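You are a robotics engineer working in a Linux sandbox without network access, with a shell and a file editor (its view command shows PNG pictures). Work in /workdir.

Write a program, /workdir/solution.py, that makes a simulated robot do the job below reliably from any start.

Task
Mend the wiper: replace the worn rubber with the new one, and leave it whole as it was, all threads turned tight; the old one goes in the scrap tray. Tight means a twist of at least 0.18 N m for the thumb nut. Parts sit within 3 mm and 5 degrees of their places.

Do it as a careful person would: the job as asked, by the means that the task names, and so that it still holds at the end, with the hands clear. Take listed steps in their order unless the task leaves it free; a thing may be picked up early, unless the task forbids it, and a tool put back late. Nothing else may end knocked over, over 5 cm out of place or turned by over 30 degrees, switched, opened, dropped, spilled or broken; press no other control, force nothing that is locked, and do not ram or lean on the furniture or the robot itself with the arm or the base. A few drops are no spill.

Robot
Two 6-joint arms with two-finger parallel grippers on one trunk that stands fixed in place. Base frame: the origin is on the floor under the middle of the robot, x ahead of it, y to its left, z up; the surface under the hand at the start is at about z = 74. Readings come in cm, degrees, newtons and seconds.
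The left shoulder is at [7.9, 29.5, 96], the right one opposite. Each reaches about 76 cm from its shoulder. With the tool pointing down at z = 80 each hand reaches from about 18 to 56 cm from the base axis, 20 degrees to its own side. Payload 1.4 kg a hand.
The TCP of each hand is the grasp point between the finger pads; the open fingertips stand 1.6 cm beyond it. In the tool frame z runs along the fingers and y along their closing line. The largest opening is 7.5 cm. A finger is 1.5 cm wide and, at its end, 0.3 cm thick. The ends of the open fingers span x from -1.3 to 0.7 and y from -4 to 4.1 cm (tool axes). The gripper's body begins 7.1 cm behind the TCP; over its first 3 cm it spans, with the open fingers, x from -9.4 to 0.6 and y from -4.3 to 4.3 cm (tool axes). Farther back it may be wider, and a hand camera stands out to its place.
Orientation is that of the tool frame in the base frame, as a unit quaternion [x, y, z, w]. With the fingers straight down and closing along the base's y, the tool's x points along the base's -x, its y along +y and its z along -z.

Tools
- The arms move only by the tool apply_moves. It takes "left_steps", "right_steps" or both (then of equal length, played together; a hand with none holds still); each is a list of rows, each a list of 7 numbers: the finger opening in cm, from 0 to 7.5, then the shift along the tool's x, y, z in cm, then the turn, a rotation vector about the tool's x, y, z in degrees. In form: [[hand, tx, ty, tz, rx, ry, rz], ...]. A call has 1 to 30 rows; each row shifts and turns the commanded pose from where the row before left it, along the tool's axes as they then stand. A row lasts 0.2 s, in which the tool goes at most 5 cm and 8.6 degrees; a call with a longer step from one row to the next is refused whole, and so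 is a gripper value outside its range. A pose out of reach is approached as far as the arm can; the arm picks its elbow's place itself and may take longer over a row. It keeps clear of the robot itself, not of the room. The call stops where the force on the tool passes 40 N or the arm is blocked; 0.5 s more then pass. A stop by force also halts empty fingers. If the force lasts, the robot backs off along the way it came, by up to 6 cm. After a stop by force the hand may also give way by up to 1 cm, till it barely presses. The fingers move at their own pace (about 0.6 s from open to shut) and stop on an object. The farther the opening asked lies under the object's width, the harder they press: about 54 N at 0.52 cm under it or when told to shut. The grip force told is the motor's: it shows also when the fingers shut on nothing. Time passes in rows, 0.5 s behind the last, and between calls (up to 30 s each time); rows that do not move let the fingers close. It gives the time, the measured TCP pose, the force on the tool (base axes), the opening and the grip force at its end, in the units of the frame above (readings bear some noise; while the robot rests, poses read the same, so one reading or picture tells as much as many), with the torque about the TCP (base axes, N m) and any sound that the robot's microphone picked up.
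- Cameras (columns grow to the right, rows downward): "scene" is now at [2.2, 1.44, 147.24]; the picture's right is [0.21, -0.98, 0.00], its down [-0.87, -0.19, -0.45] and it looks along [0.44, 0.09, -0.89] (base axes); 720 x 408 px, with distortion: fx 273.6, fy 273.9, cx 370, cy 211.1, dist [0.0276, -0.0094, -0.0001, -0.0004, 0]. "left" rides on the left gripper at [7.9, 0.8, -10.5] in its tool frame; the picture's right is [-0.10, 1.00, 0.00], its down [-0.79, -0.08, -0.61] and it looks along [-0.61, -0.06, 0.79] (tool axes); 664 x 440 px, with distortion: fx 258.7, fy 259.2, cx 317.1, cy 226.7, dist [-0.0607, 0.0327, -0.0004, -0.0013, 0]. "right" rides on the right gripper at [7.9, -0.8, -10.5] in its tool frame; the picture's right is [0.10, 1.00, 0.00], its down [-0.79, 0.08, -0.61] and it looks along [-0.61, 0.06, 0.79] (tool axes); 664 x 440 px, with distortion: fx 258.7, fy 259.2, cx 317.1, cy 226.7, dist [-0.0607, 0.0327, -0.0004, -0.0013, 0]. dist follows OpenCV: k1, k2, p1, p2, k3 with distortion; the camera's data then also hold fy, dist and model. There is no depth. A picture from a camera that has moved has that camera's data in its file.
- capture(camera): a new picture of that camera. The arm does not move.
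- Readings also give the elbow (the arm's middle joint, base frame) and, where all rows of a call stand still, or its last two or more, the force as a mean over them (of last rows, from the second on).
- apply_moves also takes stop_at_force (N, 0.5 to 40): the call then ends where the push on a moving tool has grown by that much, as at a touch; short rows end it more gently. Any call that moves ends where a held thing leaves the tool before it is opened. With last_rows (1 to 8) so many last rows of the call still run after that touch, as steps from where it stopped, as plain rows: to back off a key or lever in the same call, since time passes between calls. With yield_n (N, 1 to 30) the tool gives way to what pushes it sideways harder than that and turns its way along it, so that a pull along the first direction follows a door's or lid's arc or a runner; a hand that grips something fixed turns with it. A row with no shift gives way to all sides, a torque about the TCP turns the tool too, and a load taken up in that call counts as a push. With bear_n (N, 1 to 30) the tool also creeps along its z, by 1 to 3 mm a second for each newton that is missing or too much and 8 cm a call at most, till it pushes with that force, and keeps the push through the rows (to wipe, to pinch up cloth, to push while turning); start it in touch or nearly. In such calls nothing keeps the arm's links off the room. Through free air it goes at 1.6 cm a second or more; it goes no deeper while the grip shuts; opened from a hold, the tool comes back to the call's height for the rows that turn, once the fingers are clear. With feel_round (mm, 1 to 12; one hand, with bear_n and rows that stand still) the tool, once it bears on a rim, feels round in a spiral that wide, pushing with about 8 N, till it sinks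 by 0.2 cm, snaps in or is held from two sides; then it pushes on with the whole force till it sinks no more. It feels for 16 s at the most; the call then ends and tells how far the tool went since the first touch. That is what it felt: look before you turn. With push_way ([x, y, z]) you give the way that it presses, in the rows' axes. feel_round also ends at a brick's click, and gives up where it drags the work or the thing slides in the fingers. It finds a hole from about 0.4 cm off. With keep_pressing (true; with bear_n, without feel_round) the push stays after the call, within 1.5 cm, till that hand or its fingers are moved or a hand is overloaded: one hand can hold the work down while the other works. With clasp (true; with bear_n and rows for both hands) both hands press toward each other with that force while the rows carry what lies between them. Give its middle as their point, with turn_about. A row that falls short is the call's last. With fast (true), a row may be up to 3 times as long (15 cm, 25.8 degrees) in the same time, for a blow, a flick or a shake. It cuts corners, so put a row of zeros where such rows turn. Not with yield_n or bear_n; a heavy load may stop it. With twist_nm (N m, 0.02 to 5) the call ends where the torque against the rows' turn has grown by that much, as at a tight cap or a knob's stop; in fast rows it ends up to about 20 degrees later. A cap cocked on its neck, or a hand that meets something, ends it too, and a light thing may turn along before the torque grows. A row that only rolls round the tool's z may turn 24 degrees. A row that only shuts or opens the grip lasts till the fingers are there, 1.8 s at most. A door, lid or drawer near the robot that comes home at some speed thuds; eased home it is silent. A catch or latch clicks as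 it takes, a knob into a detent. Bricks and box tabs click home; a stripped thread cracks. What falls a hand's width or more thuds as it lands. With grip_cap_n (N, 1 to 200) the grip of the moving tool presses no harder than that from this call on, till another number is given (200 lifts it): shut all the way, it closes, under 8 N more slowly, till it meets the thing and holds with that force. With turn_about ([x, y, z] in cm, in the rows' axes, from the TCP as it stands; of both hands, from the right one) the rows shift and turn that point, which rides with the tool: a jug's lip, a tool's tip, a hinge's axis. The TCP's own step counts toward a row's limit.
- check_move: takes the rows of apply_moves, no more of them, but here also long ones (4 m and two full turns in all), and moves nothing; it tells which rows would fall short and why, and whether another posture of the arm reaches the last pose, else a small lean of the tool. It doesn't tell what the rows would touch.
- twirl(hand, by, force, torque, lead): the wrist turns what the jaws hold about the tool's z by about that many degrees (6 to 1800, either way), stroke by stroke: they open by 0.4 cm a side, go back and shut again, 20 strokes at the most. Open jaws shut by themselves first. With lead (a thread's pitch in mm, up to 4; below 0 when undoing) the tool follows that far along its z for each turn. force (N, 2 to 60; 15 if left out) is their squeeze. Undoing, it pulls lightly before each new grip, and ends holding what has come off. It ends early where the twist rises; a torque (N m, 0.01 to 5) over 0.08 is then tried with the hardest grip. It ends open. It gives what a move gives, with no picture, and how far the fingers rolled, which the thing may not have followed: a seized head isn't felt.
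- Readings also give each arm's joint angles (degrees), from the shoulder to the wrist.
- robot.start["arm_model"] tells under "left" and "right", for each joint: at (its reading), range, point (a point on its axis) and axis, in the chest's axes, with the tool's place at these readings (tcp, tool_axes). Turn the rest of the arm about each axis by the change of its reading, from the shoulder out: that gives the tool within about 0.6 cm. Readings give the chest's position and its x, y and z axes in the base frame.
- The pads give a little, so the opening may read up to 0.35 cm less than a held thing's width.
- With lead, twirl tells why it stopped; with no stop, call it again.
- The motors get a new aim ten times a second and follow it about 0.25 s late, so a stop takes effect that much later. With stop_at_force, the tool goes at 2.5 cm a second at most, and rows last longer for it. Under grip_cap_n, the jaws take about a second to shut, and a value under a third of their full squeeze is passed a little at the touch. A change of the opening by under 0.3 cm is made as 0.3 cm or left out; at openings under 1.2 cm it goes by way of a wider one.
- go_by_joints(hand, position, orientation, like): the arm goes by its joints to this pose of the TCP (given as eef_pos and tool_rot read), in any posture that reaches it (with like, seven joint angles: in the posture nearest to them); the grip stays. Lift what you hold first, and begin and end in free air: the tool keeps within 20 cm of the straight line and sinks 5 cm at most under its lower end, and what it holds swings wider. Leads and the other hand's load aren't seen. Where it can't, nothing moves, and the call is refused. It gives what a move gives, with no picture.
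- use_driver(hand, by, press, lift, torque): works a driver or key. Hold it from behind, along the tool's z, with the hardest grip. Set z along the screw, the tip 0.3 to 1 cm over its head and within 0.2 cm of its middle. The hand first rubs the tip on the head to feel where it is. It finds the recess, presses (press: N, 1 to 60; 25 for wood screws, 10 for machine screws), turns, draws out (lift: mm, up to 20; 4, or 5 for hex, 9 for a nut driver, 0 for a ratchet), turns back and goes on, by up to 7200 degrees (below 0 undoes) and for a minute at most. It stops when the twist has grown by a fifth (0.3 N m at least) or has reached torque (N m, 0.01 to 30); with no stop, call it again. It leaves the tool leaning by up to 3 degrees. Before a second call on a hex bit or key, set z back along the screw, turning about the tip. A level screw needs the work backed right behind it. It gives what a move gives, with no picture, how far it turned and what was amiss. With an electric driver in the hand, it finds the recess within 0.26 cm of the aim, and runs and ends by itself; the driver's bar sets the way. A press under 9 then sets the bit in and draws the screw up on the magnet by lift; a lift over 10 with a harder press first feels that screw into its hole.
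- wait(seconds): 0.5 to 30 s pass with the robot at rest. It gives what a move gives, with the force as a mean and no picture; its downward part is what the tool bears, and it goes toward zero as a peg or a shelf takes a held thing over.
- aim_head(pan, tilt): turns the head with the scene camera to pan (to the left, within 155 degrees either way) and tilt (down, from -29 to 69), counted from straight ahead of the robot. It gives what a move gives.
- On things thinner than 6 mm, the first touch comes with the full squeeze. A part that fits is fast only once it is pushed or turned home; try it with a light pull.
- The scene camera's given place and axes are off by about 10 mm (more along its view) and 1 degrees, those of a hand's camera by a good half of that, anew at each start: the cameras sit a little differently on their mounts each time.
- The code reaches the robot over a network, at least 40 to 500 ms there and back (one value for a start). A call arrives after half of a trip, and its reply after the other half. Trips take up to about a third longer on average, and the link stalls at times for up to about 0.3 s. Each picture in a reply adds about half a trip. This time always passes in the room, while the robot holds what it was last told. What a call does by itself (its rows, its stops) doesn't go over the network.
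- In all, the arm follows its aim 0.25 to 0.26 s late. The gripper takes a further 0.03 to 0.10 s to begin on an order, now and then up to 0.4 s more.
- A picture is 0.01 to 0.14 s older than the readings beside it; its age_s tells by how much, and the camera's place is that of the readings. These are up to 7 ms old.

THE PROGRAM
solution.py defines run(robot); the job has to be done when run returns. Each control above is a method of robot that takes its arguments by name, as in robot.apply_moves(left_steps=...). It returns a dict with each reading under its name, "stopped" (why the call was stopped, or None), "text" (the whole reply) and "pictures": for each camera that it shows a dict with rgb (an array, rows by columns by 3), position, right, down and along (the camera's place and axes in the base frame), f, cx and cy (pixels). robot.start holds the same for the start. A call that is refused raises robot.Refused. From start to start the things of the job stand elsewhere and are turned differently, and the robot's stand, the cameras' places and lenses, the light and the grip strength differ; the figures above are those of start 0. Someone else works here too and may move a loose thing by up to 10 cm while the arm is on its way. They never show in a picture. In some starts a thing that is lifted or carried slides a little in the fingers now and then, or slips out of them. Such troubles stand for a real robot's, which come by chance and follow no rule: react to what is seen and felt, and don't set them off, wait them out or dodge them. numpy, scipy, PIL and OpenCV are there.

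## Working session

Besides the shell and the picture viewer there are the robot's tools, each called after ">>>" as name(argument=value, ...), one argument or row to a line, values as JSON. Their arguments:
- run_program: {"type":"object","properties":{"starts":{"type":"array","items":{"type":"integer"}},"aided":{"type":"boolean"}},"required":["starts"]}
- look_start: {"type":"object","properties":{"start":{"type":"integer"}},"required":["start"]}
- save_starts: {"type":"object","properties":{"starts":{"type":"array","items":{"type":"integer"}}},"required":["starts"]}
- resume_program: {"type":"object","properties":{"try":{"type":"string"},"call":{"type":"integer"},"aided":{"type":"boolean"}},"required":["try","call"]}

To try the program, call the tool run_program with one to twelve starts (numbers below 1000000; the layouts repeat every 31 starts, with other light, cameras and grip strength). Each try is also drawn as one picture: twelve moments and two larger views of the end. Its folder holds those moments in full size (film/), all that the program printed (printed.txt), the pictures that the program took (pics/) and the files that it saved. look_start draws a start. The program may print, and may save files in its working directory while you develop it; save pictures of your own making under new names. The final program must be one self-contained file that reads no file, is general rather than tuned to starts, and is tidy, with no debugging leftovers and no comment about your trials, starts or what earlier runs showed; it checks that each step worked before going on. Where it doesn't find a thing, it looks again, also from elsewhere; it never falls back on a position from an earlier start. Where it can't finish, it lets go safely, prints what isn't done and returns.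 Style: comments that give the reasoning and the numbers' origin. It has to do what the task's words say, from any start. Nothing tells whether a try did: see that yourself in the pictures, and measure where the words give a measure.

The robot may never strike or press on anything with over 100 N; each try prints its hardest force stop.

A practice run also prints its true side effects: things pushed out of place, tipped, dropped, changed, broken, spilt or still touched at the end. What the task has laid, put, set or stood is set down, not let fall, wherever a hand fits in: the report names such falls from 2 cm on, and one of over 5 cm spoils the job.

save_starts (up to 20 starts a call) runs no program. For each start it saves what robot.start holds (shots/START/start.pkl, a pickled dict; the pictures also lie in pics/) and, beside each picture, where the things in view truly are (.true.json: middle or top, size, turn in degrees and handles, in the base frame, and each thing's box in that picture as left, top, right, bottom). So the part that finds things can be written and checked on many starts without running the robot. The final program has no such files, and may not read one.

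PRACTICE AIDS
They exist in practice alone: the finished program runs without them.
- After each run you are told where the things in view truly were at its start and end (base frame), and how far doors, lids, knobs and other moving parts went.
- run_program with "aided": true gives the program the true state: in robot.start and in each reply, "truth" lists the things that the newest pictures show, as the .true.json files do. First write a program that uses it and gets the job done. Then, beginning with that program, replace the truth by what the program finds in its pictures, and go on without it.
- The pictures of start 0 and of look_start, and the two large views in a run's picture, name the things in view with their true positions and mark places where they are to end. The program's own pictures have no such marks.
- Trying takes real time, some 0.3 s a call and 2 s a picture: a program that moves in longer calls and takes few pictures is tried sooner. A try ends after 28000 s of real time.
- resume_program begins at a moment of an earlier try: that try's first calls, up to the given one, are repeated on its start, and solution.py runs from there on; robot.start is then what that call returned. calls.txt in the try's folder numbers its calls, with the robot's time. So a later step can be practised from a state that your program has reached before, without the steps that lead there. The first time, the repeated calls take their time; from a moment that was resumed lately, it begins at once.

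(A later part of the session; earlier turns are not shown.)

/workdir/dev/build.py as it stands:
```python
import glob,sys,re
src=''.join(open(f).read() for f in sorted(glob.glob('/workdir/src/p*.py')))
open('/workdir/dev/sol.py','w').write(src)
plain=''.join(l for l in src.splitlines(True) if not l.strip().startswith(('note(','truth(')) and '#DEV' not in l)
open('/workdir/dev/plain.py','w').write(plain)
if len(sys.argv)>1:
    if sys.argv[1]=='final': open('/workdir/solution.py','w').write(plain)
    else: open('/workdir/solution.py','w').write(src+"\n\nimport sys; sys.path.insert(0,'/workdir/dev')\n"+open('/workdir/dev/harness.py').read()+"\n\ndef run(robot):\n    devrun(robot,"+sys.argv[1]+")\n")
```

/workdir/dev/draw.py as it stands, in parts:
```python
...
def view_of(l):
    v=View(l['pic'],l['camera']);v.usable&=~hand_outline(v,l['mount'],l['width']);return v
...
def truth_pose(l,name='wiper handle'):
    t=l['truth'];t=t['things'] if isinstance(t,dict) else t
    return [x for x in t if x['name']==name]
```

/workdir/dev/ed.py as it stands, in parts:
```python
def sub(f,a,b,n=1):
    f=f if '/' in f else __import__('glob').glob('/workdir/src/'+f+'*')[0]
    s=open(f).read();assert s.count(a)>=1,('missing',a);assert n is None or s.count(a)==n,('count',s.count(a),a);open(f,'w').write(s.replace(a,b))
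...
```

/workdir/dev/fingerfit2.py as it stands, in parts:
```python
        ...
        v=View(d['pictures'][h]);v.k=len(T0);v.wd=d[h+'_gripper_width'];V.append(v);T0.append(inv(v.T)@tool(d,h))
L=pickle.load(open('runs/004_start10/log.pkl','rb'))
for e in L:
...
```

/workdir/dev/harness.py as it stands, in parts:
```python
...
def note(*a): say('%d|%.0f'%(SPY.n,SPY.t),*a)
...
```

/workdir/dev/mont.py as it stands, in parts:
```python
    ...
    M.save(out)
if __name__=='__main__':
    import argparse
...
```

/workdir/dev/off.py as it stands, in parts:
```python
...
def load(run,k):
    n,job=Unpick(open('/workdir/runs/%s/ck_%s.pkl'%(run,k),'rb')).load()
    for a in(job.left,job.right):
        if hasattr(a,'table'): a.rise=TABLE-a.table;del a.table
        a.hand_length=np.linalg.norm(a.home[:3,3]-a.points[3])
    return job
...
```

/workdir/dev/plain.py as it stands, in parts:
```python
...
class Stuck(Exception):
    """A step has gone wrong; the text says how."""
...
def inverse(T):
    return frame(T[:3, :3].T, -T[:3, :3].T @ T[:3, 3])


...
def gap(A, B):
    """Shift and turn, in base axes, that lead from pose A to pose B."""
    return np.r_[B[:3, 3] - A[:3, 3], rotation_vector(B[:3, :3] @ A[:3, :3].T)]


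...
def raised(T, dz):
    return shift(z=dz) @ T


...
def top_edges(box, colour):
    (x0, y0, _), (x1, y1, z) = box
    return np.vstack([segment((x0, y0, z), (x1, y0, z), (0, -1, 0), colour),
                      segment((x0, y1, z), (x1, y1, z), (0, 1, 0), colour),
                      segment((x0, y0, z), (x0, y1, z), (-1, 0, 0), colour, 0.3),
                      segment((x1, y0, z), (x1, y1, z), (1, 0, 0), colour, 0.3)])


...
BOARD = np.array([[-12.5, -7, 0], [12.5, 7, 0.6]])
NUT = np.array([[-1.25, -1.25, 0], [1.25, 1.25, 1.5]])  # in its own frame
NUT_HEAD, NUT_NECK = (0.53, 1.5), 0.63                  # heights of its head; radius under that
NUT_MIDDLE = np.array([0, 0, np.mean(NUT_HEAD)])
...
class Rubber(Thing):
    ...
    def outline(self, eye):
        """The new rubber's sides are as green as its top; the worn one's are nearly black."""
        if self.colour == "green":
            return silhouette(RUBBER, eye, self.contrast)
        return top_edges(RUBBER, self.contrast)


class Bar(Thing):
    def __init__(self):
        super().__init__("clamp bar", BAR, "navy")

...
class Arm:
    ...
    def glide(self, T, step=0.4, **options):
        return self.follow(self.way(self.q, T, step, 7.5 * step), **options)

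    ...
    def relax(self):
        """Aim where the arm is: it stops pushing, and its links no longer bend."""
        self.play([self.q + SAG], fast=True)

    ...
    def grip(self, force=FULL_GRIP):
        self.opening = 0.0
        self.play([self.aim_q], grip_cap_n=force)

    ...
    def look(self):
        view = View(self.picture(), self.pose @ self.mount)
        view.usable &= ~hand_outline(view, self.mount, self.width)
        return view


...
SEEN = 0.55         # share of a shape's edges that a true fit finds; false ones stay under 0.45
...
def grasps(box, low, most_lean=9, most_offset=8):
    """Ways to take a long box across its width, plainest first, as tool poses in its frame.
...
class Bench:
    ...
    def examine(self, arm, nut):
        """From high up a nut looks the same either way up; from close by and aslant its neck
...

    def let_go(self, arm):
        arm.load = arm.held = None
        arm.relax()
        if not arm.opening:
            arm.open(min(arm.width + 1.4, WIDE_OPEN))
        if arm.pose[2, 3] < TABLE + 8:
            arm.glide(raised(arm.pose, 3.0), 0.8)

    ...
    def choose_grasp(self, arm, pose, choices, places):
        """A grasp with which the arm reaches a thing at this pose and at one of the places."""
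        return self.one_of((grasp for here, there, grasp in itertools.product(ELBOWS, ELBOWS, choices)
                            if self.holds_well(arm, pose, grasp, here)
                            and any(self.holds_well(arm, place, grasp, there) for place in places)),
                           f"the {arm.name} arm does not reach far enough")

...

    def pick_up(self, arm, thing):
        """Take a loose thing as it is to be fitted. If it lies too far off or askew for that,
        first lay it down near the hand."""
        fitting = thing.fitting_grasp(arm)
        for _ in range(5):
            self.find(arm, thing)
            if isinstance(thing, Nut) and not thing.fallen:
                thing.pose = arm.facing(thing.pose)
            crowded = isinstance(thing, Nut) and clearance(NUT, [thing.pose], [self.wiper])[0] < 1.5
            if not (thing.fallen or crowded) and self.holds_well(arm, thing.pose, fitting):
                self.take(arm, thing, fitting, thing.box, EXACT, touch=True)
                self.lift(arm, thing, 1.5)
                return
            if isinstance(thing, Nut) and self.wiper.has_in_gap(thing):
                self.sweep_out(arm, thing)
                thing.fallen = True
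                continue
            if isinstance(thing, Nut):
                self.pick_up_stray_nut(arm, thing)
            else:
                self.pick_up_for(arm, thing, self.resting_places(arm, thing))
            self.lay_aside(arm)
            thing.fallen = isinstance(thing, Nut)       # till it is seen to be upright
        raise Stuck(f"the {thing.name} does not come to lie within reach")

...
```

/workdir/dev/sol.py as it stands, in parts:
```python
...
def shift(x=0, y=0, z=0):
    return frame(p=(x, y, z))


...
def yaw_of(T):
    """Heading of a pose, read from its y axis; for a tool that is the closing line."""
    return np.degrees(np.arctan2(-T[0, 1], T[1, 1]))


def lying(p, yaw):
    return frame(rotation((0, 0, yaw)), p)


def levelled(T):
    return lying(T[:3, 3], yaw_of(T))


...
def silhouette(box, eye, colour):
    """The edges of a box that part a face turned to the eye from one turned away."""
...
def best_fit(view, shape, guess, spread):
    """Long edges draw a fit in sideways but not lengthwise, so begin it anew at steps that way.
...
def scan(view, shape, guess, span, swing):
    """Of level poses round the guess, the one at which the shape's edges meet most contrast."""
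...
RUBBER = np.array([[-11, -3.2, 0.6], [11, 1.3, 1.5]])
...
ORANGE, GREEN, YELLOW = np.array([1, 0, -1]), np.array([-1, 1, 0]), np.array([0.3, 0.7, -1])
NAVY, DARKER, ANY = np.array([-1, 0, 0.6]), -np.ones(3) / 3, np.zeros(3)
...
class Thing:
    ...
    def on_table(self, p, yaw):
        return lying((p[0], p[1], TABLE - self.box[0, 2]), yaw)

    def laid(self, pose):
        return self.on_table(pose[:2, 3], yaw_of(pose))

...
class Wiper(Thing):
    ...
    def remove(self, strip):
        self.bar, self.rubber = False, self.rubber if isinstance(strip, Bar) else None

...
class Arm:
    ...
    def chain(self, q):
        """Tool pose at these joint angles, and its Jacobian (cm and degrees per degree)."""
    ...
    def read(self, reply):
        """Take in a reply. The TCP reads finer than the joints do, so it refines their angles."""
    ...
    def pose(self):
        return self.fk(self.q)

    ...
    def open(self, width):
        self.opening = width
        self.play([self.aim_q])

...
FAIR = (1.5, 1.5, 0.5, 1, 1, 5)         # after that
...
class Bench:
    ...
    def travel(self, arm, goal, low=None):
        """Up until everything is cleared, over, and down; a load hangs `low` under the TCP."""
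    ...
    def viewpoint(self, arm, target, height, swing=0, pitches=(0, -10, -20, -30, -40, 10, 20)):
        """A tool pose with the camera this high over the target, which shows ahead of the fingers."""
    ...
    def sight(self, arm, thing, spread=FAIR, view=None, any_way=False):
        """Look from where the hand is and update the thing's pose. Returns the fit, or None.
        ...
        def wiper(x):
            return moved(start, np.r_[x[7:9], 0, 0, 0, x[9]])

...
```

View /tmp/m.png

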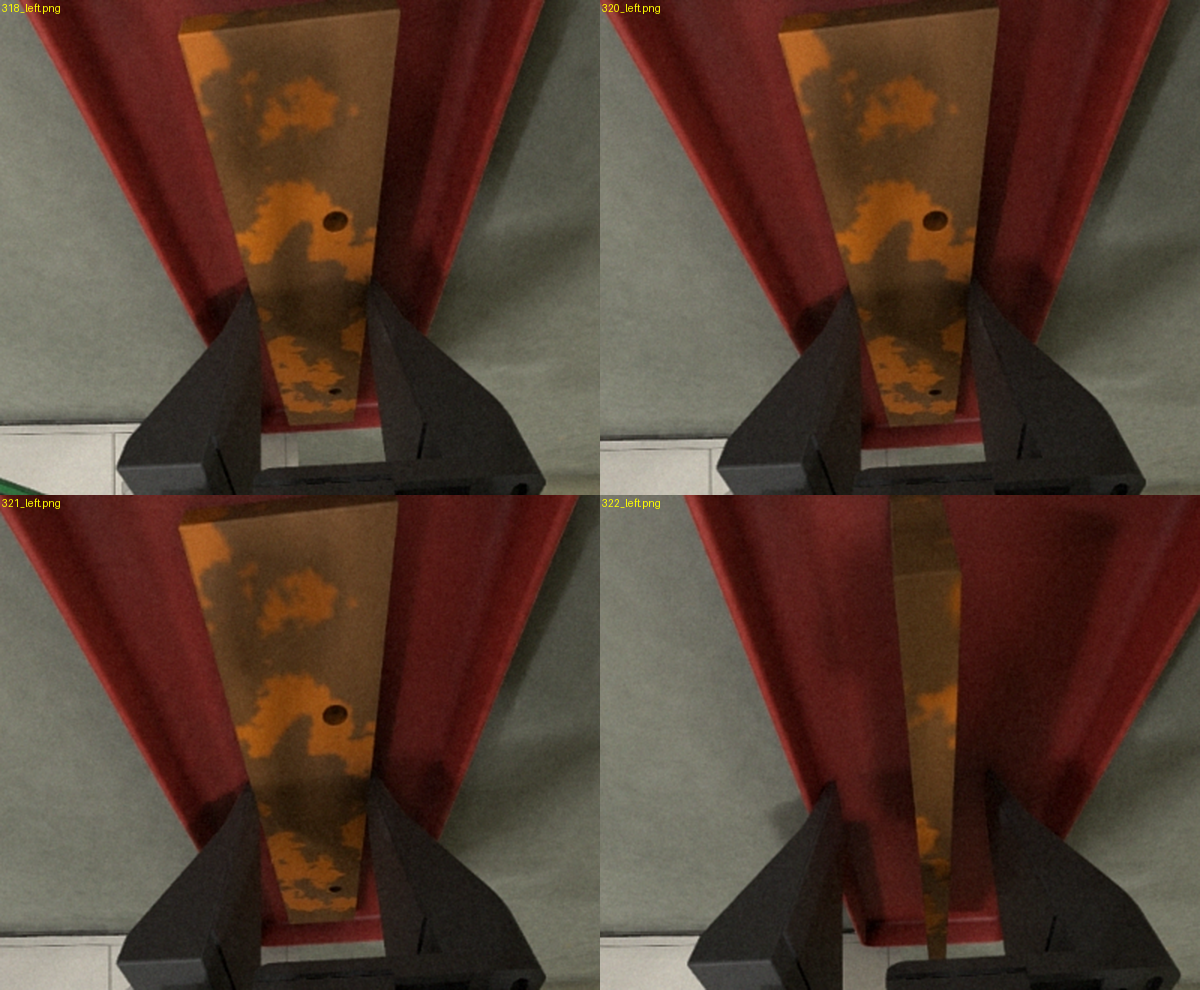

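```bash
cd /workdir && grep -nE "TROUBLE|tray|worn" runs/074_start2040/notes.txt | cut -c1-220 | head -30
cat > dev/probe.py <<'EOF'
def show(robot,tag):
    r=robot.capture(camera='left')
    t=r['truth'];t=t['things'] if isinstance(t,dict) else t
    print(tag,r['time_s'],r['left_gripper_width'],r['left_finger_force'],r['left_eef_pos'],r['left_force'],[(x['name'][:5],x['centre'],x['yaw'],x['tilt']) for x in t if x['name'] in('worn rubber','scrap tray')])
def run(robot):
    show(robot,'start')
    r=robot.apply_moves(left_steps=[[5.59,0,0,0,0,0,0]]);print(r['text'][-200:])
    show(robot,'open')
EOF
cp dev/probe.py solution.py
```

```text
5:8|12 survey scrap tray 0.91 [60.5  15.75] -168
83:214|488 TROUBLE Stuck('the left hand is stopped or has lost the thumb nut') play:926 < ease:956 < follow:982 < travel:1161 < carry:1404 < put:1418 < lay_aside:1449 < keep_aside:1820 < take_off_nut:1833 < <lambda>:1578
101:247|548 == 6 put the worn rubber in the scrap tray
102:249|552 sight scrap tray [ 3.46 -0.78 -1.25 -0.7   1.37 -2.06] 0.86 104
107:259|572 load worn rubber [-0.41  0.07  0.09  0.11  1.67  0.15] 0.65 62
108:263|580 load worn rubber [-0.44 -0.04  0.18 -0.74  0.95  0.27] 0.60 57
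109:263|580 sight scrap tray [-0.47  1.25  0.    0.69 -1.38  0.66] 0.85 22
111:267|587 load worn rubber [ 0.23  0.05 -0.07  0.47 -0.71 -0.09] 0.65 62
112:268|590 put worn rubber [ 0.45 -0.13  0.66 -0.09 -1.08  0.04]
113:273|597 sight worn rubber [-0.1   0.16  0.93 -0.61  1.45 -1.79] 0.62 64
114:274|597 sight scrap tray [-0.6  -0.78  0.81 -0.25 -0.23  0.52] 0.82 99
115:274|597 in tray [12.18  3.29  3.01]
116:   T; wiper [35.6, -0.2, 75.8] y-91 t0; worn  [66.3, 15.8, 75.8] y10 t5; scrap [64.0, 15.1, 75.1] y-80 t0
117:274|597 TROUBLE Stuck('the worn rubber does not lie in the tray') scrap_worn_rubber:1883
118:277|605 sight worn rubber [ 0.63  0.01  0.08  1.46 -5.16  1.15] 0.81 77
119:278|605 sight scrap tray [-0.12 -0.11 -0.13  0.08  0.29 -0.85] 0.83 102
120:278|605 in tray [12.78  2.91  3.64]
121:   T; wiper [35.6, -0.2, 75.8] y-91 t0; worn  [66.3, 15.8, 75.8] y10 t5; scrap [64.0, 15.1, 75.1] y-80 t0
123:280|610 sight worn rubber [ 0.22 -0.4  -0.38  0.65 -0.81 -0.54] 0.90 95
124:282|614 sight worn rubber [-0.1   0.1   0.05 -0.7  -0.07  0.52] 0.81 86
125:288|627 took worn rubber 4.2 [ 0.1  -0.02  0.25 -0.2   0.03 -0.15]
126:290|629 load worn rubber [0.07 0.02 0.08 0.11 0.01 0.44] 0.78 62
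127:294|635 load worn rubber [-0.12 -0.03 -0.07 -0.45  1.27 -0.11] 0.57 46
128:294|635 sight scrap tray [-0.26  0.02  0.36 -0.02  0.1   0.09] 0.76 58
129:298|641 load worn rubber [ 0.09  0.01  0.07  0.46 -1.14 -0.02] 0.73 58
130:299|644 put worn rubber [-0.29  0.01 -0.26  0.08  0.51 -0.14]
131:304|651 sight worn rubber [ 0.16  0.09 -0.24 -0.07  0.36  0.34] 0.83 84
132:305|651 sight scrap tray [ 0.76 -0.38 -0.77  1.16 -1.17  1.23] 0.88 106
133:305|651 in tray [11.78  3.12  2.38]
134:   T; wiper [35.6, -0.2, 75.8] y-91 t0; worn  [64.1, 14.9, 74.8] y10 t0; scrap [64.1, 15.0, 75.1] y-79 t0
```

>>> resume_program(
  try="075_start4036",
  call=275,
  aided=true,
)

```text
start 4036: the program crashed; ended at 524 s after 1 calls; force stops 0; side effects: sq worn is still touched; picture: runs/080_start4036/film.png
truly, at the start (base frame, cm): wiper handle middle [43.3, -11.6, 75.8], turned -111.0 degrees; new rubber middle [47.4, -31.6, 75.0], turned -6.0 degrees; clamp bar middle [40.5, -10.5, 76.0], turned -111.0 degrees; thumb nut middle [42.7, -5.0, 77.2], turned -111.0 degrees; thumb nut middle [38.3, -16.1, 77.2], turned -111.0 degrees; worn rubber middle [39.6, -10.2, 75.0], turned -111.0 degrees; scrap top [58.7, 14.1, 74.4], turned -84.0 degrees; scrap tray middle [58.7, 14.1, 75.1], turned -84.0 degrees; spare rubber board middle [57.8, -34.9, 74.3], turned -92.0 degrees
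truly, at the end (base frame, cm): wiper handle middle [35.6, 0.0, 75.8], turned -91.0 degrees; new rubber middle [47.4, -31.6, 75.0], turned -6.0 degrees; clamp bar middle [34.0, 27.0, 74.5], turned -90.0 degrees; thumb nut middle [28.2, 16.8, 74.7], turned -98.0 degrees; thumb nut middle [28.9, -16.6, 74.7], turned -126.0 degrees; worn rubber middle [59.0, 13.9, 74.9], turned 5.0 degrees; scrap top [58.9, 14.0, 74.4], turned -85.0 degrees; scrap tray middle [58.9, 14.0, 75.1], turned -85.0 degrees; wiper leaflet middle [83.5, -7.5, 87.3], turned -90.0 degrees; spare rubber board middle [57.8, -34.9, 74.3], turned -92.0 degrees
Traceback (most recent call last):
  File "solution.py", line 6, in run
    show(robot,'start')
    ~~~~^^^^^^^^^^^^^^^
  File "solution.py", line 4, in show
    print(tag,r['time_s'],r['left_gripper_width'],r['left_finger_force'],r['left_eef_pos'],r['left_force'],[(x['name'][:5],x['centre'],x['yaw'],x['tilt']) for x in t if x['name'] in('worn rubber','scrap tray')])
              ~^^^^^^^^^^
KeyError: 'time_s'
```

```bash
cd /workdir && cp dev/final_075.py solution.py
```

```text
(no output)
```

```bash
cd /workdir && cat > dev/probe_head.py <<'EOF'
def show(robot,tag,m=None):
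    r=robot.capture(camera='left')
    t=r['truth'];t=t['things'] if isinstance(t,dict) else t
    m=m or robot.start
    print(tag,[m.get(k) for k in('time_s','left_gripper_width','left_finger_force','left_eef_pos','left_force')],[(x['name'][:5],x['centre'],x['yaw'],x['tilt']) for x in t if x['name'] in('worn rubber','scrap tray')])
def hold(robot,w,**k): return robot.apply_moves(left_steps=[[w,0,0,0,0,0,0]],**k)
EOF
cp dev/probe_head.py solution.py; cat >> solution.py <<'EOF'
def run(robot):
    show(robot,'start')
    r=hold(robot,5.59);print(r['text'][-200:])
    show(robot,'open',r)
EOF
```

```text
(no output)
```

>>> resume_program(
  try="075_start4036",
  call=275,
  aided=true,
)

```text
start 4036: the program ran to its end; ended at 525 s after 3 calls; force stops 0; side effects: none; picture: runs/081_start4036/film.png
truly, at the start (base frame, cm): wiper handle middle [43.3, -11.6, 75.8], turned -111.0 degrees; new rubber middle [47.4, -31.6, 75.0], turned -6.0 degrees; clamp bar middle [40.5, -10.5, 76.0], turned -111.0 degrees; thumb nut middle [42.7, -5.0, 77.2], turned -111.0 degrees; thumb nut middle [38.3, -16.1, 77.2], turned -111.0 degrees; worn rubber middle [39.6, -10.2, 75.0], turned -111.0 degrees; scrap top [58.7, 14.1, 74.4], turned -84.0 degrees; scrap tray middle [58.7, 14.1, 75.1], turned -84.0 degrees; spare rubber board middle [57.8, -34.9, 74.3], turned -92.0 degrees
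truly, at the end (base frame, cm): wiper handle middle [35.6, 0.0, 75.8], turned -91.0 degrees; new rubber middle [47.4, -31.6, 75.0], turned -6.0 degrees; clamp bar middle [34.0, 27.0, 74.5], turned -90.0 degrees; thumb nut middle [28.2, 16.8, 74.7], turned -98.0 degrees; thumb nut middle [28.9, -16.6, 74.7], turned -126.0 degrees; worn rubber middle [59.0, 13.9, 74.8], turned 5.0 degrees; scrap top [58.9, 14.0, 74.4], turned -85.0 degrees; scrap tray middle [58.9, 14.0, 75.1], turned -85.0 degrees; wiper leaflet middle [83.5, -7.5, 87.3], turned -90.0 degrees; spare rubber board middle [57.8, -34.9, 74.3], turned -92.0 degrees
start [523.0, 4.19, 57.9, [56.51, 13.69, 76.58], [3.8, -3.0, 2.2]] [('worn ', [59.0, 13.9, 74.9], 5.0, 0), ('scrap', [58.9, 14.0, 75.1], -85.0, 0)]
, 122.31]
left joints allow a turn about the tool's z of: [150.0, -90.0]
chest position: [0.0, 0.02, 95.99]
chest axes: [[1.0, 0.0, 0.0], [0.0, 1.0, 0.0], [0.0, 0.0, 1.0]]
head pan, tilt: [-0.1, 62.0]
open [524.6, 5.58, 0.0, [56.49, 13.71, 76.43], [3.3, -1.4, -0.6]] [('worn ', [59.0, 13.9, 74.8], 5.0, 0), ('scrap', [58.9, 14.0, 75.1], -85.0, 0)]
```

```bash
cd /workdir && cp dev/probe_head.py solution.py; cat >> solution.py <<'EOF'
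def run(robot):
    for cap in (30,15,5):
        show(robot,'cap %d'%cap,hold(robot,0,grip_cap_n=cap))
    show(robot,'open',hold(robot,5.7))
EOF
```

```text
(no output)
```

>>> resume_program(
  try="075_start4036",
  call=275,
  aided=true,
)

```text
start 4036: the program ran to its end; ended at 529 s after 8 calls; force stops 0; side effects: none; picture: runs/082_start4036/film.png
truly, at the start (base frame, cm): wiper handle middle [43.3, -11.6, 75.8], turned -111.0 degrees; new rubber middle [47.4, -31.6, 75.0], turned -6.0 degrees; clamp bar middle [40.5, -10.5, 76.0], turned -111.0 degrees; thumb nut middle [42.7, -5.0, 77.2], turned -111.0 degrees; thumb nut middle [38.3, -16.1, 77.2], turned -111.0 degrees; worn rubber middle [39.6, -10.2, 75.0], turned -111.0 degrees; scrap top [58.7, 14.1, 74.4], turned -84.0 degrees; scrap tray middle [58.7, 14.1, 75.1], turned -84.0 degrees; spare rubber board middle [57.8, -34.9, 74.3], turned -92.0 degrees
truly, at the end (base frame, cm): wiper handle middle [35.6, 0.0, 75.8], turned -91.0 degrees; new rubber middle [47.4, -31.6, 75.0], turned -6.0 degrees; clamp bar middle [34.0, 27.0, 74.5], turned -90.0 degrees; thumb nut middle [28.2, 16.8, 74.7], turned -98.0 degrees; thumb nut middle [28.9, -16.6, 74.7], turned -126.0 degrees; worn rubber middle [59.0, 14.0, 74.8], turned 5.0 degrees; scrap top [58.9, 14.1, 74.4], turned -85.0 degrees; scrap tray middle [58.9, 14.1, 75.1], turned -85.0 degrees; wiper leaflet middle [83.5, -7.5, 87.3], turned -90.0 degrees; spare rubber board middle [57.8, -34.9, 74.3], turned -92.0 degrees
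cap 30 [524.0, 4.22, 32.4, [56.54, 13.71, 76.47], [3.7, -1.9, 0.7]] [('worn ', [59.0, 13.9, 74.9], 5.0, 0), ('scrap', [58.9, 14.0, 75.1], -85.0, 0)]
cap 15 [525.3, 4.32, 18.7, [56.54, 13.73, 76.47], [3.5, -1.7, -0.7]] [('worn ', [59.0, 13.9, 74.9], 5.0, 0), ('scrap', [58.9, 14.0, 75.1], -85.0, 0)]
cap 5 [527.1, 4.42, 7.7, [56.53, 13.72, 76.47], [2.5, -0.7, -1.4]] [('worn ', [59.0, 14.0, 74.9], 5.0, 0), ('scrap', [58.9, 14.1, 75.1], -85.0, 0)]
open [528.7, 5.71, 0.1, [56.52, 13.7, 76.47], [2.9, -0.7, -0.4]] [('worn ', [59.0, 14.0, 74.8], 5.0, 0), ('scrap', [58.9, 14.1, 75.1], -85.0, 0)]
```

```bash
cd /workdir && cp dev/final_075.py solution.py
```

```text
(no output)
```

```bash
cd /workdir && cat dev/off.py dev/ed.py; grep -n "def sight" -A32 src/p4_job.py; grep -n "def find" -A22 src/p4_job.py; python3 dev/build.py "last=5"
```

```text
from draw import *
import sol
class Unpick(pickle.Unpickler):
    def persistent_load(s,i): return None if i=='spy' else getattr(sol,i)
def load(run,k):
    n,job=Unpick(open('/workdir/runs/%s/ck_%s.pkl'%(run,k),'rb')).load()
    for a in(job.left,job.right):
        if hasattr(a,'table'): a.rise=TABLE-a.table;del a.table
        a.hand_length=np.linalg.norm(a.home[:3,3]-a.points[3])
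    return job
sol.note=lambda *a:None
sol.truth=lambda *a:None
def sub(f,a,b,n=1):
    f=f if '/' in f else __import__('glob').glob('/workdir/src/'+f+'*')[0]
    s=open(f).read();assert s.count(a)>=1,('missing',a);assert n is None or s.count(a)==n,('count',s.count(a),a);open(f,'w').write(s.replace(a,b))
def between(f,a,b,new):
    f=f if '/' in f else __import__('glob').glob('/workdir/src/'+f+'*')[0]
    s=open(f).read();i=s.index(a);j=s.index(b,i+1) if b else len(s);open(f,'w').write(s[:i]+new+s[j:])
154:    def sight(self, arm, thing, spread=FAIR, view=None, any_way=False):
155-        """Look from where the hand is and update the thing's pose. Returns the fit, or None.
156-        With `any_way` a rubber may lie either way round, and a nut on any side."""
157-        view, fits, fitter = view or arm.look(), [], Fit if isinstance(thing, Nut) else best_fit
158-        spread = FALLEN if thing.fallen else spread
159-        for guesses in self.guesses(view, thing, any_way):
160-            fits += [fitter(view, thing.shape, guess, spread) for guess in guesses]
161-            for fit, twin in itertools.product(fits, self.twins(thing)):
162-                if np.linalg.norm(fit.pose[:2, 3] - twin[:2]) < 3.5:
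163-                    fit.share = fit.merit = 0
164-            fit = max(fits, key=lambda fit: fit.merit)
165-            if fit.share > 0.75:
166-                break
167-        note('sight', thing.name, gap(thing.pose, fit.pose), '%.2f %d' % (fit.share, fit.count))
168-        if fit.share < SEEN:
169-            return None
170-        if fitter is best_fit and fit.covariance[0, 0] > 0.6 ** 2:
171-            # Neither end is in sight, so lengthwise it stays where it was.
172-            fit.pose = fit.pose @ shift((inverse(fit.pose) @ thing.pose)[0, 3])
173-            note('lengthwise kept', np.sqrt(fit.covariance[0, 0]))
174-        thing.seen_at(fit.pose, view.camera[:3, 3])
175-        return fit
176-
177-    def find(self, arm, thing, spread=FAIR):
178-        """Go and look at a thing: where it was, then from other sides, then with the head."""
179-        for again in (False, True):
180-            may_have_tumbled = isinstance(thing, Nut) and (thing.fallen or again)
181-            if again:
182-                self.survey(thing)
183-                thing.fallen = thing.fallen or may_have_tumbled
184-            for height, swing in ((thing.eye_height, 0), (28, 40), (28, -40)):
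185-                T = self.viewpoint(arm, thing.middle, height, swing)
186-                if T is not None:
177:    def find(self, arm, thing, spread=FAIR):
178-        """Go and look at a thing: where it was, then from other sides, then with the head."""
179-        for again in (False, True):
180-            may_have_tumbled = isinstance(thing, Nut) and (thing.fallen or again)
181-            if again:
182-                self.survey(thing)
183-                thing.fallen = thing.fallen or may_have_tumbled
184-            for height, swing in ((thing.eye_height, 0), (28, 40), (28, -40)):
185-                T = self.viewpoint(arm, thing.middle, height, swing)
186-                if T is not None:
187-                    self.travel(self.use(arm), T)
188-                    if self.sight(arm, thing, spread, any_way=may_have_tumbled or thing.lopsided):
189-                        if may_have_tumbled:
190-                            self.examine(arm, thing)
191-                        return
192-        raise Stuck(f"the {arm.name} hand cannot find the {thing.name}")
193-
194-    def examine(self, arm, nut):
195-        """From high up a nut looks the same either way up; from close by and aslant its neck
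196-        shows. It counts as standing on the table only if two such looks agree."""
197-        poses = [self.viewpoint(arm, nut.middle, 14, swing, (-20, -30)) for swing in (0, 60, -60, 120, -120)]
198-        for T in [T for T in poses if T is not None][:2]:
199-            self.travel(arm, T)
```

>>> run_program(
  starts=[4036],
  aided=true,
)

```text
start 4036: the program ran to its end; ended at 470 s after 246 calls; force stops 0; side effects: none; picture: runs/083_start4036/film.png
truly, at the start (base frame, cm): wiper handle middle [43.3, -11.6, 75.8], turned -111.0 degrees; new rubber middle [47.4, -31.6, 75.0], turned -6.0 degrees; clamp bar middle [40.5, -10.5, 76.0], turned -111.0 degrees; thumb nut middle [42.7, -5.0, 77.2], turned -111.0 degrees; thumb nut middle [38.3, -16.1, 77.2], turned -111.0 degrees; worn rubber middle [39.6, -10.2, 75.0], turned -111.0 degrees; scrap top [58.7, 14.1, 74.4], turned -84.0 degrees; scrap tray middle [58.7, 14.1, 75.1], turned -84.0 degrees; spare rubber board middle [57.8, -34.9, 74.3], turned -92.0 degrees
truly, at the end (base frame, cm): wiper handle middle [35.7, 0.0, 75.8], turned -91.0 degrees; new rubber middle [47.4, -31.6, 75.0], turned -6.0 degrees; clamp bar middle [34.0, 27.0, 74.5], turned -90.0 degrees; thumb nut middle [28.5, 16.7, 74.7], turned -98.0 degrees; thumb nut middle [29.0, -16.4, 74.7], turned -126.0 degrees; worn rubber middle [31.8, 0.1, 75.0], turned -91.0 degrees; scrap top [58.7, 14.1, 74.4], turned -84.0 degrees; scrap tray middle [58.7, 14.1, 75.1], turned -84.0 degrees; spare rubber board middle [57.8, -34.9, 74.3], turned -92.0 degrees
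```

```bash
cd /workdir && cp dev/final_075.py solution.py; ls runs | tail -3; ls runs/083*
```

```text
083_start4036
x13
x6
calls.txt
ck_0.pkl
ck_1.pkl
ck_2.pkl
ck_3.pkl
ck_4.pkl
ck_5.pkl
ck_6.pkl
film
film.png
log.pkl
notes.txt
pics
printed.txt
solution.py
```

```bash
cd /workdir && cat > dev/edge_state.py <<'EOF'
job.wiper.remove(job.worn)
job.worn.pose=job.tray.laid(lying((58.9,14.0,0),5))@shift(0,0.95,0.4-0.6)
job.tray.pose=job.tray.on_table((58.9,14.0),5)
for a in job.arms: a.read(robot.start);a.aim_q,a.aim_pose=a.q,a.chain(a.q)[0];a.anchored=False
job.left.parked=False;job.left.opening=5.59;job.left.load=job.left.held=None
EOF
cat > dev/edge_views.py <<'EOF'
exec(open('/workdir/dev/edge_state.py').read())
arm=job.left
for h,s in ((21,0),(28,40),(28,-40),(28,0),(18,20),(18,-20),(14,0)):
    T=job.viewpoint(arm,job.worn.middle,h,s)
    if T is not None:
        job.travel(arm,T);p=job.worn.pose;job.sight(arm,job.worn,any_way=True);job.worn.pose=p
EOF
python3 dev/build.py "first=6,last=5,ckpt='083_start4036',before=open('/workdir/dev/edge_views.py').read()"
```

```text
(no output)
```

>>> resume_program(
  try="075_start4036",
  call=277,
  aided=true,
)

```text
start 4036: the program ran to its end; ended at 555 s after 15 calls; force stops 0; side effects: none; picture: runs/084_start4036/film.png
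truly, at the start (base frame, cm): wiper handle middle [43.3, -11.6, 75.8], turned -111.0 degrees; new rubber middle [47.4, -31.6, 75.0], turned -6.0 degrees; clamp bar middle [40.5, -10.5, 76.0], turned -111.0 degrees; thumb nut middle [42.7, -5.0, 77.2], turned -111.0 degrees; thumb nut middle [38.3, -16.1, 77.2], turned -111.0 degrees; worn rubber middle [39.6, -10.2, 75.0], turned -111.0 degrees; scrap top [58.7, 14.1, 74.4], turned -84.0 degrees; scrap tray middle [58.7, 14.1, 75.1], turned -84.0 degrees; spare rubber board middle [57.8, -34.9, 74.3], turned -92.0 degrees
truly, at the end (base frame, cm): wiper handle middle [35.6, 0.0, 75.8], turned -91.0 degrees; new rubber middle [47.4, -31.6, 75.0], turned -6.0 degrees; clamp bar middle [34.0, 27.0, 74.5], turned -90.0 degrees; thumb nut middle [28.2, 16.8, 74.7], turned -98.0 degrees; thumb nut middle [28.9, -16.6, 74.7], turned -126.0 degrees; worn rubber middle [58.6, 14.4, 76.6], turned 6.0 degrees; scrap top [58.9, 15.0, 74.4], turned -87.0 degrees; scrap tray middle [58.9, 15.0, 75.1], turned -87.0 degrees; spare rubber board middle [57.8, -34.9, 74.3], turned -92.0 degrees; wiper leaflet middle [83.5, -7.5, 87.3], turned -90.0 degrees
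FAILED  UnboundLocalError("cannot access local variable 't' where it is not associated with a value")
```

```bash
cd /workdir && cp dev/final_075.py solution.py; cat runs/084*/notes.txt | cut -c1-200; cat dev/draw.py
```

```text
249|529 sight worn rubber [-0.86 -0.14  0.58  0.16 -1.95  2.32] 0.34 34
251|533 sight worn rubber [-1.79 -0.56 -0.66 -0.04  2.4  -1.83] 0.44 47
253|537 sight worn rubber [  -1.53   -4.1    -0.72    0.59   -0.03 -179.33] 0.50 50
255|543 sight worn rubber [  0.2   -1.4    0.    -0.08  -0.02 179.69] 0.25 25
257|547 sight worn rubber [  5.31  -1.69  -0.62   1.67   0.11 169.88] 0.25 26
259|550 sight worn rubber [-0.57 -0.33 -0.02 -0.06 -0.07  1.37] 0.38 37
261|554 sight worn rubber [  2.18  -3.32  -1.03   3.45   0.32 178.62] 0.40 40
261|554 FAILED UnboundLocalError("cannot access local variable 't' where it is not associated with a value") 
import sys;sys.path.insert(0,'/workdir/dev')
from sol import *
import pickle
from PIL import Image
np.set_printoptions(suppress=True,precision=2,linewidth=200)
def view_of(l):
    v=View(l['pic'],l['camera']);v.usable&=~hand_outline(v,l['mount'],l['width']);return v
def overlay(view,pose,shape,f,s=2,crop=None,reach=2,more=()):
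    im=cv2.resize(view.image.astype(np.uint8),None,fx=s,fy=s,interpolation=cv2.INTER_CUBIC)
    for pose,shape in [(pose,shape)]+list(more):
        e=shape((inverse(pose)@view.camera)[:3,3]);e=e[view.shows(view.pixels(pose,e[:,:3]))]
        if not len(e): continue
        uv,n=projected(view,pose,e);off,found=view.crossings(uv,n,reach,e[:,9:12])
        for p,o,fd in zip(uv,off,found):
            c=(0,255,0) if fd and abs(o)<.4 else (255,255,0) if fd and abs(o)<.8 else (255,0,0) if fd else (255,0,255)
            cv2.circle(im,tuple(np.round(((p+.5)*s-.5)*8).astype(int)),9,c,-1,cv2.LINE_AA,3)
    im=Image.fromarray(im)
    if crop: im=im.crop([int(c*s) for c in crop])
    im.save(f);return f
def truth_pose(l,name='wiper handle'):
    t=l['truth'];t=t['things'] if isinstance(t,dict) else t
    return [x for x in t if x['name']==name]
```

```bash
cd /workdir/dev && cat > t_edge.py <<'EOF'
from off import *
import glob,sys
from multiprocessing import Pool
MID=RUBBER.mean(0)
EDGE=np.array([[-11,-0.45,0],[11,0.45,4.5]])
def shape(eye): return silhouette(EDGE,eye,ANY)
def edge_fit(view,pose):
    g=levelled(pose)@shift(0,MID[1],RUBBER[0,2])
    g=scan(view,shape,g,3,8)
    return best_fit(view,shape,g,FAIR)
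def one(run):
    out=[]
    try: L=pickle.load(open(run+'/log.pkl','rb'))
    except Exception as e: return out
    for l in L:
        for d in l.get('sights',[]):
            if 'rubber' not in d['thing']: continue
            if d['fit'] and d['fit'][1]>0.9: continue
            t=[x for x in truth_pose(l,d['thing'])] if l['truth'] else []
            f=edge_fit(view_of(l),d['pose'])
            out.append((run.split('/')[-1],l['n'],d['thing'][:4],t and t[0].get('tilt'),round(d['fit'][1],2) if d['fit'] else 0,round(f.share,2),round(f.merit),f.pose[:3,3].round(1),round(yaw_of(f.pose))))
    return out
if __name__=='__main__':
    with Pool(8) as p: R=sum(p.map(one,sorted(sum((glob.glob('/workdir/runs/'+a) for a in sys.argv[1:]),[]))),[])
    print(len(R))
    for r in sorted(R,key=lambda r:-r[5])[:25]: print(*r)
EOF
nproc; OMP_NUM_THREADS=1 python3 t_edge.py '084*'; time OMP_NUM_THREADS=1 python3 t_edge.py '07[0-4]*' '06[5-8]*'
```

```text
2
7
084_start4036 257 worn 90 0 0.99 65 [58.9 14.  74.2] 5
084_start4036 253 worn 90 0 0.97 70 [58.8 14.1 74.3] 6
084_start4036 259 worn 90 0 0.94 61 [58.8 14.3 74.2] 6
084_start4036 261 worn 90 0 0.94 55 [58.5 14.1 74.3] 5
084_start4036 251 worn 90 0 0.89 63 [59.  14.1 74.4] 5
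084_start4036 255 worn 90 0 0.69 38 [60.2 11.5 74.3] 5
084_start4036 249 worn 90 0 0.64 33 [59.1 12.9 74.6] 7
34
074_start3009 286 worn 0 0.75 0.83 41 [51.5 20.4 74.4] 13
074_start3014 290 worn 0 0.75 0.81 37 [48.9 18.8 75.5] 2
074_start3017 278 worn 0 0.67 0.81 39 [52.2 20.9 74.9] 11
074_start3017 299 new  0 0.88 0.8 16 [ 56.6 -28.5  74.4] -126
074_start3011 274 worn 0 0.78 0.75 39 [50.4 16.5 75.1] 3
074_start2038 304 worn 0 0.59 0.74 44 [57.3 20.3 73.2] 17
074_start3019 299 worn 0 0.78 0.74 33 [56.9 25.5 74.8] -25
074_start3020 309 worn 0 0.7 0.65 31 [54.1 20.2 74.2] -20
074_start3017 289 new  0 0.89 0.64 16 [ 55.6 -29.8  74.1] -126
074_start3014 328 new  0 0.88 0.62 9 [ 36.3 -26.   74.1] -90
074_start3016 276 worn 0 0.74 0.59 28 [53.7  9.8 73.6] 9
074_start3019 310 new  0 0.9 0.55 22 [ 61.  -22.6  74.3] -178
074_start2040 273 worn 5 0.62 0.54 23 [61.9 12.1 74.1] 12
074_start3007 310 new  0 0.87 0.54 23 [ 33.4 -26.1  73.7] -90
074_start3009 293 new  0 0.8 0.53 16 [ 49.2 -27.3  74.1] 49
074_start3013 268 worn 0 0.77 0.52 22 [57.3 10.7 74.3] 6
074_start2040 277 worn 5 0.81 0.49 19 [61.2 12.9 75.3] 10
074_start2040 280 worn 5 0.9 0.48 18 [70.6 18.6 75.3] 10
074_start2040 304 worn 0 0.83 0.48 18 [61.4 12.  74.2] 11
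074_start3007 297 new  0 0.9 0.47 8 [46.3 -8.2 74.3] -27
074_start3007 318 new  0 0.88 0.47 7 [ 35.9 -24.6  73.9] -90
074_start2040 282 worn 5 0.81 0.45 13 [65.1 17.9 75.2] 11
074_start2040 313 new  0 0.88 0.43 13 [ 54.8 -36.6  74.1] 60
074_start3008 292 worn 0 0.64 0.43 11 [52.7 25.8 74.4] -5
074_start3014 319 new  0 0.79 0.4 13 [ 33.2 -24.9  74.2] -90
real	0m20.431s
user	0m30.782s
sys	0m2.672s
```

```bash
cd /workdir/dev && cat > t_edge.py <<'EOF'
from off import *
import glob,sys
from multiprocessing import Pool
MID=RUBBER.mean(0)
EDGE=np.array([[-11,-0.45,0],[11,0.45,4.5]])
def edge_fit(view,pose,col):
    def shape(eye): return silhouette(EDGE,eye,col)
    g=levelled(pose)@shift(0,MID[1],RUBBER[0,2])
    return max((best_fit(view,shape,g@shift(y=y),FAIR) for y in range(-4,5)),key=lambda f:f.merit)
def one(run):
    out=[]
    try: L=pickle.load(open(run+'/log.pkl','rb'))
    except Exception as e: return out
    for l in L:
        for d in l.get('sights',[]):
            if 'rubber' not in d['thing']: continue
            if d['fit'] and d['fit'][1]>0.85: continue
            t=[x for x in truth_pose(l,d['thing'])] if l['truth'] else []
            fs=[edge_fit(view_of(l),d['pose'],c if 'worn' in d['thing'] else GREEN) for c in (np.array([0,1,-1]),YELLOW)]
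            f=fs[0]
            out.append((run.split('/')[-1],l['n'],d['thing'][:4],t and t[0].get('tilt'),round(d['fit'][1],2) if d['fit'] else 0,round(f.share,2),round(fs[1].share,2),round(f.merit),f.pose[:3,3].round(1),round(yaw_of(f.pose))))
    return out
if __name__=='__main__':
    with Pool(2) as p: R=sum(p.map(one,sorted(sum((glob.glob('/workdir/runs/'+a) for a in sys.argv[1:]),[]))),[])
    print(len(R))
    for r in sorted(R,key=lambda r:-r[5])[:12]: print(*r)
EOF
time OMP_NUM_THREADS=1 python3 t_edge.py '084*'; time OMP_NUM_THREADS=1 python3 t_edge.py '07[0-4]*' '06[5-8]*'
```

```text
7
084_start4036 257 worn 90 0 0.97 0.99 63 [59.  14.  74.2] 6
084_start4036 251 worn 90 0 0.88 0.66 61 [59.  14.1 74.4] 5
084_start4036 255 worn 90 0 0.86 0.57 60 [58.6 14.  74.2] 5
084_start4036 259 worn 90 0 0.81 0.54 45 [58.7 14.3 74.3] 6
084_start4036 249 worn 90 0 0.79 0.65 50 [58.8 14.3 74.3] 6
084_start4036 253 worn 90 0 0.77 0.58 44 [58.8 14.  74.2] 7
084_start4036 261 worn 90 0 0.71 0.53 32 [58.5 14.1 74.4] 5
22
074_start3020 309 worn 0 0.7 0.76 0.67 29 [48.6 23.3 74.5] -20
074_start3016 276 worn 0 0.74 0.7 0.7 24 [53.5 14.6 74.3] 10
074_start3014 290 worn 0 0.75 0.68 0.7 24 [47.8 23.2 74.1] 3
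074_start2038 304 worn 0 0.59 0.64 0.62 22 [56.6 25.5 74.4] 17
074_start3019 299 worn 0 0.78 0.63 0.58 20 [51.3 23.  74.4] -25
074_start3011 274 worn 0 0.78 0.58 0.59 20 [51.7 18.5 74.7] 4
074_start3009 286 worn 0 0.75 0.53 0.51 18 [53.3 23.3 74.6] 13
074_start3013 268 worn 0 0.77 0.53 0.6 18 [59.  15.2 74.2] 5
074_start3017 278 worn 0 0.67 0.53 0.57 12 [51.6 25.4 74.5] 10
074_start2040 304 worn 0 0.83 0.48 0.48 14 [63.4 16.2 74.4] 11
074_start3007 279 worn 0 0.85 0.48 0.59 18 [55.1 29.3 74.4] 3
074_start2040 273 worn 5 0.62 0.46 0.4 13 [66.3 16.9 74.4] 10
real	0m20.872s
user	0m19.917s
sys	0m0.170s

real	0m30.270s
user	0m54.829s
sys	0m0.978s
```

```bash
cd /workdir/dev && grep -n "def let_go" -A10 ../src/p4_job.py && grep -n "def sweep_out" -A22 ../src/p4_job.py && python3 - <<'EOF'
from ed import *
sub('p2','''NUT = np.array([[-1.25, -1.25, 0], [1.25, 1.25, 1.5]])  # in its own frame
''','''ON_EDGE = np.array([[-11, -0.45, 0], [11, 0.45, 4.5]])  # a rubber that stands on its long edge
NUT = np.array([[-1.25, -1.25, 0], [1.25, 1.25, 1.5]])  # in its own frame
''')
sub('p2','''        return top_edges(RUBBER, self.contrast)
''','''        return top_edges(RUBBER, self.contrast)

    def on_edge(self, eye):
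        """In the shade the worn rubber is no redder than the tray, but it has more green."""
        return silhouette(ON_EDGE, eye, GREEN if self.colour == "green" else np.array([0, 1, -1]))
''')
sub('p4','''                            self.examine(arm, thing)
                        return
''','''                            self.examine(arm, thing)
                        return
                    if isinstance(thing, Rubber) and self.tip_over(arm, thing):
                        raise Stuck(f"the {thing.name} has come to stand on its edge")
''')
sub('p4','''    def let_go(self, arm):
        arm.load = arm.held = None
        arm.relax()
''','''    def let_go(self, arm):
        springy, arm.load, arm.held = isinstance(arm.load, Rubber), None, None
        arm.relax()
        if springy:     # the full grip squeezes a rubber by 3 mm, which is enough to make it jump
            arm.grip(10)
''')
sub('p4','''    def pick_up(self, arm, thing):
''','''    def tip_over(self, arm, rubber):
        """If the rubber is seen to stand on its long edge, push it over with the shut fingers, to
        the side that has room. They go 3 cm high, which is midway between its top and the tray's
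        rim. Returns whether it stood so."""
        view, foot = arm.look(), levelled(rubber.pose) @ shift(0, RUBBER.mean(0)[1], RUBBER[0, 2])
        fit = max((best_fit(view, rubber.on_edge, foot @ shift(y=y), FAIR) for y in range(-4, 5)),
                  key=lambda fit: fit.merit)
        note('on edge', gap(foot, fit.pose), '%.2f %d' % (fit.share, fit.count))
        if fit.share < SEEN + 0.1:      # the tray's rim may pass for a part of this shape
            return False
        stand = levelled(fit.pose)
        room = self.tray.pose if rubber is self.worn and self.sight(arm, self.tray, view=view) else foot
        way = np.copysign(1, (inverse(stand) @ room)[1, 3])
        push = self.choose_grasp(arm, stand, list(grasps(ON_EDGE, 3.0)), [stand])
        begin, end = (stand @ shift(y=y * way) @ push for y in (-2.5, 2))
        arm.opening = 0.0
        self.travel(arm, raised(begin, 4))
        arm.glide(begin)
        arm.glide(end)
        rubber.pose, rubber.fallen = stand @ shift(0, 2.7 * way - RUBBER.mean(0)[1], -RUBBER[0, 2]), True
        return True

    def pick_up(self, arm, thing):
''')
EOF
grep -n "def choose_grasp" -A8 ../src/p4_job.py; cd ..; python3 dev/build.py "first=6,last=6,ckpt='083_start4036',before=open('/workdir/dev/edge_state.py').read()"; cd dev; python3 lint.py plain.py
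```

```text
293:    def let_go(self, arm):
294-        arm.load = arm.held = None
295-        arm.relax()
296-        if not arm.opening:
297-            arm.open(min(arm.width + 1.4, WIDE_OPEN))
298-        if arm.pose[2, 3] < TABLE + 8:
299-            arm.glide(raised(arm.pose, 3.0), 0.8)
300-
301-    def check_load(self, arm):
302-        """See how the load sits in the fingers now, for it may have slid. Returns the view."""
303-        view, shape = arm.look(), arm.load.gripped(arm.width)
417:    def sweep_out(self, arm, nut):
418-        """The fingers cannot get round a nut that has fallen into the gap between bar and grip, so
419-        they push it out at the nearer end. With a pitch of -20 their wedge fits into that gap."""
420-        x = apply(inverse(self.wiper.pose), nut.middle)[0]
421-        way, middle = np.copysign(1, x), (BAR[1, 1] + GRIP[0, 1]) / 2
422-        yaw = self.one_of((yaw for yaw in (0, 180) if arm.reaches(
423-            self.wiper.pose @ down((x, middle, 3), yaw + 90, -20), ELBOWS[1])), "the nut lies out of reach")
424-        begin, end = (down((u, middle, 1.4), yaw + 90, -20) @ shift(z=-FINGERTIP)
425-                      for u in (x - 3 * way, 13 * way))
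426-        arm.opening = 0.0
427-        self.travel(arm, raised(self.wiper.pose @ begin, 4))
428-        self.track_wiper(arm)
429-        arm.glide(self.wiper.pose @ begin)
430-        arm.glide(self.wiper.pose @ end)
431-        nut.pose = self.wiper.pose @ shift(15 * way, middle)
432-        self.let_go(arm)
433-
434-    def pick_up(self, arm, thing):
435-        """Take a loose thing as it is to be fitted. If it lies too far off or askew for that,
436-        first lay it down near the hand."""
437-        fitting = thing.fitting_grasp(arm)
438-        for _ in range(5):
439-            self.find(arm, thing)
380:    def choose_grasp(self, arm, pose, choices, places):
381-        """A grasp with which the arm reaches a thing at this pose and at one of the places."""
382-        return self.one_of((grasp for here, there, grasp in itertools.product(ELBOWS, ELBOWS, choices)
383-                            if self.holds_well(arm, pose, grasp, here)
384-                            and any(self.holds_well(arm, place, grasp, there) for place in places)),
385-                           f"the {arm.name} arm does not reach far enough")
386-
387-    def pick_up_for(self, arm, thing, places):
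388-        """Take a loose thing in whichever way lets the arm bring it to one of the places."""
undefined set()
no attr set()
unused ['run']
long []
```

>>> resume_program(
  try="075_start4036",
  call=277,
  aided=true,
)

```text
start 4036: the program ran to its end; ended at 556 s after 13 calls; force stops 0; side effects: none; picture: runs/085_start4036/film.png
truly, at the start (base frame, cm): wiper handle middle [43.3, -11.6, 75.8], turned -111.0 degrees; new rubber middle [47.4, -31.6, 75.0], turned -6.0 degrees; clamp bar middle [40.5, -10.5, 76.0], turned -111.0 degrees; thumb nut middle [42.7, -5.0, 77.2], turned -111.0 degrees; thumb nut middle [38.3, -16.1, 77.2], turned -111.0 degrees; worn rubber middle [39.6, -10.2, 75.0], turned -111.0 degrees; scrap top [58.7, 14.1, 74.4], turned -84.0 degrees; scrap tray middle [58.7, 14.1, 75.1], turned -84.0 degrees; spare rubber board middle [57.8, -34.9, 74.3], turned -92.0 degrees
truly, at the end (base frame, cm): wiper handle middle [35.6, 0.0, 75.8], turned -91.0 degrees; new rubber middle [47.4, -31.6, 75.0], turned -6.0 degrees; clamp bar middle [34.0, 27.0, 74.5], turned -90.0 degrees; thumb nut middle [28.2, 16.8, 74.7], turned -98.0 degrees; thumb nut middle [28.9, -16.6, 74.7], turned -126.0 degrees; worn rubber middle [58.3, 17.2, 74.8], turned 4.0 degrees; scrap top [58.9, 15.1, 74.4], turned -87.0 degrees; scrap tray middle [58.9, 15.1, 75.1], turned -87.0 degrees; spare rubber board middle [57.8, -34.9, 74.3], turned -92.0 degrees; wiper leaflet middle [83.5, -7.5, 87.3], turned -90.0 degrees
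Trying again, because the worn rubber has come to stand on its edge.
```

```bash
cd /workdir && cp dev/final_075.py solution.py; cat runs/085*/notes.txt | cut -c1-200; ls runs/085*/pics | grep png
```

```text
246|0 == 6 put the worn rubber in the scrap tray
249|529 sight worn rubber [ -0.86  -1.24   0.97  -0.5    0.36 177.69] 0.42 42
250|529 on edge [ 0.    0.23 -0.26 -0.19 -0.79  1.32] 0.75 60
250|529 sight scrap tray [ 0.3   0.91 -0.05 -0.06  0.19 -1.6 ] 0.87 77
253|542 TROUBLE Stuck('the worn rubber has come to stand on its edge') find:1277 < in_tray:1887 < scrap_worn_rubber:1903
258|548 sight worn rubber [-0.1   0.2   0.14  1.09  0.23 -1.62] 0.71 67
259|548 sight scrap tray [ 0.11 -0.11 -0.23 -0.06 -0.54  0.23] 0.90 81
259|548 in tray [11.73  4.82  1.26]
   T; wiper [35.6, 0.0, 75.8] y-91 t0; worn  [58.3, 17.2, 74.8] y4 t0; scrap [58.9, 15.1, 75.1] y-87 t0
259|548 == end 7
325_left.png
326_left.png
335_left.png
336_left.png
```

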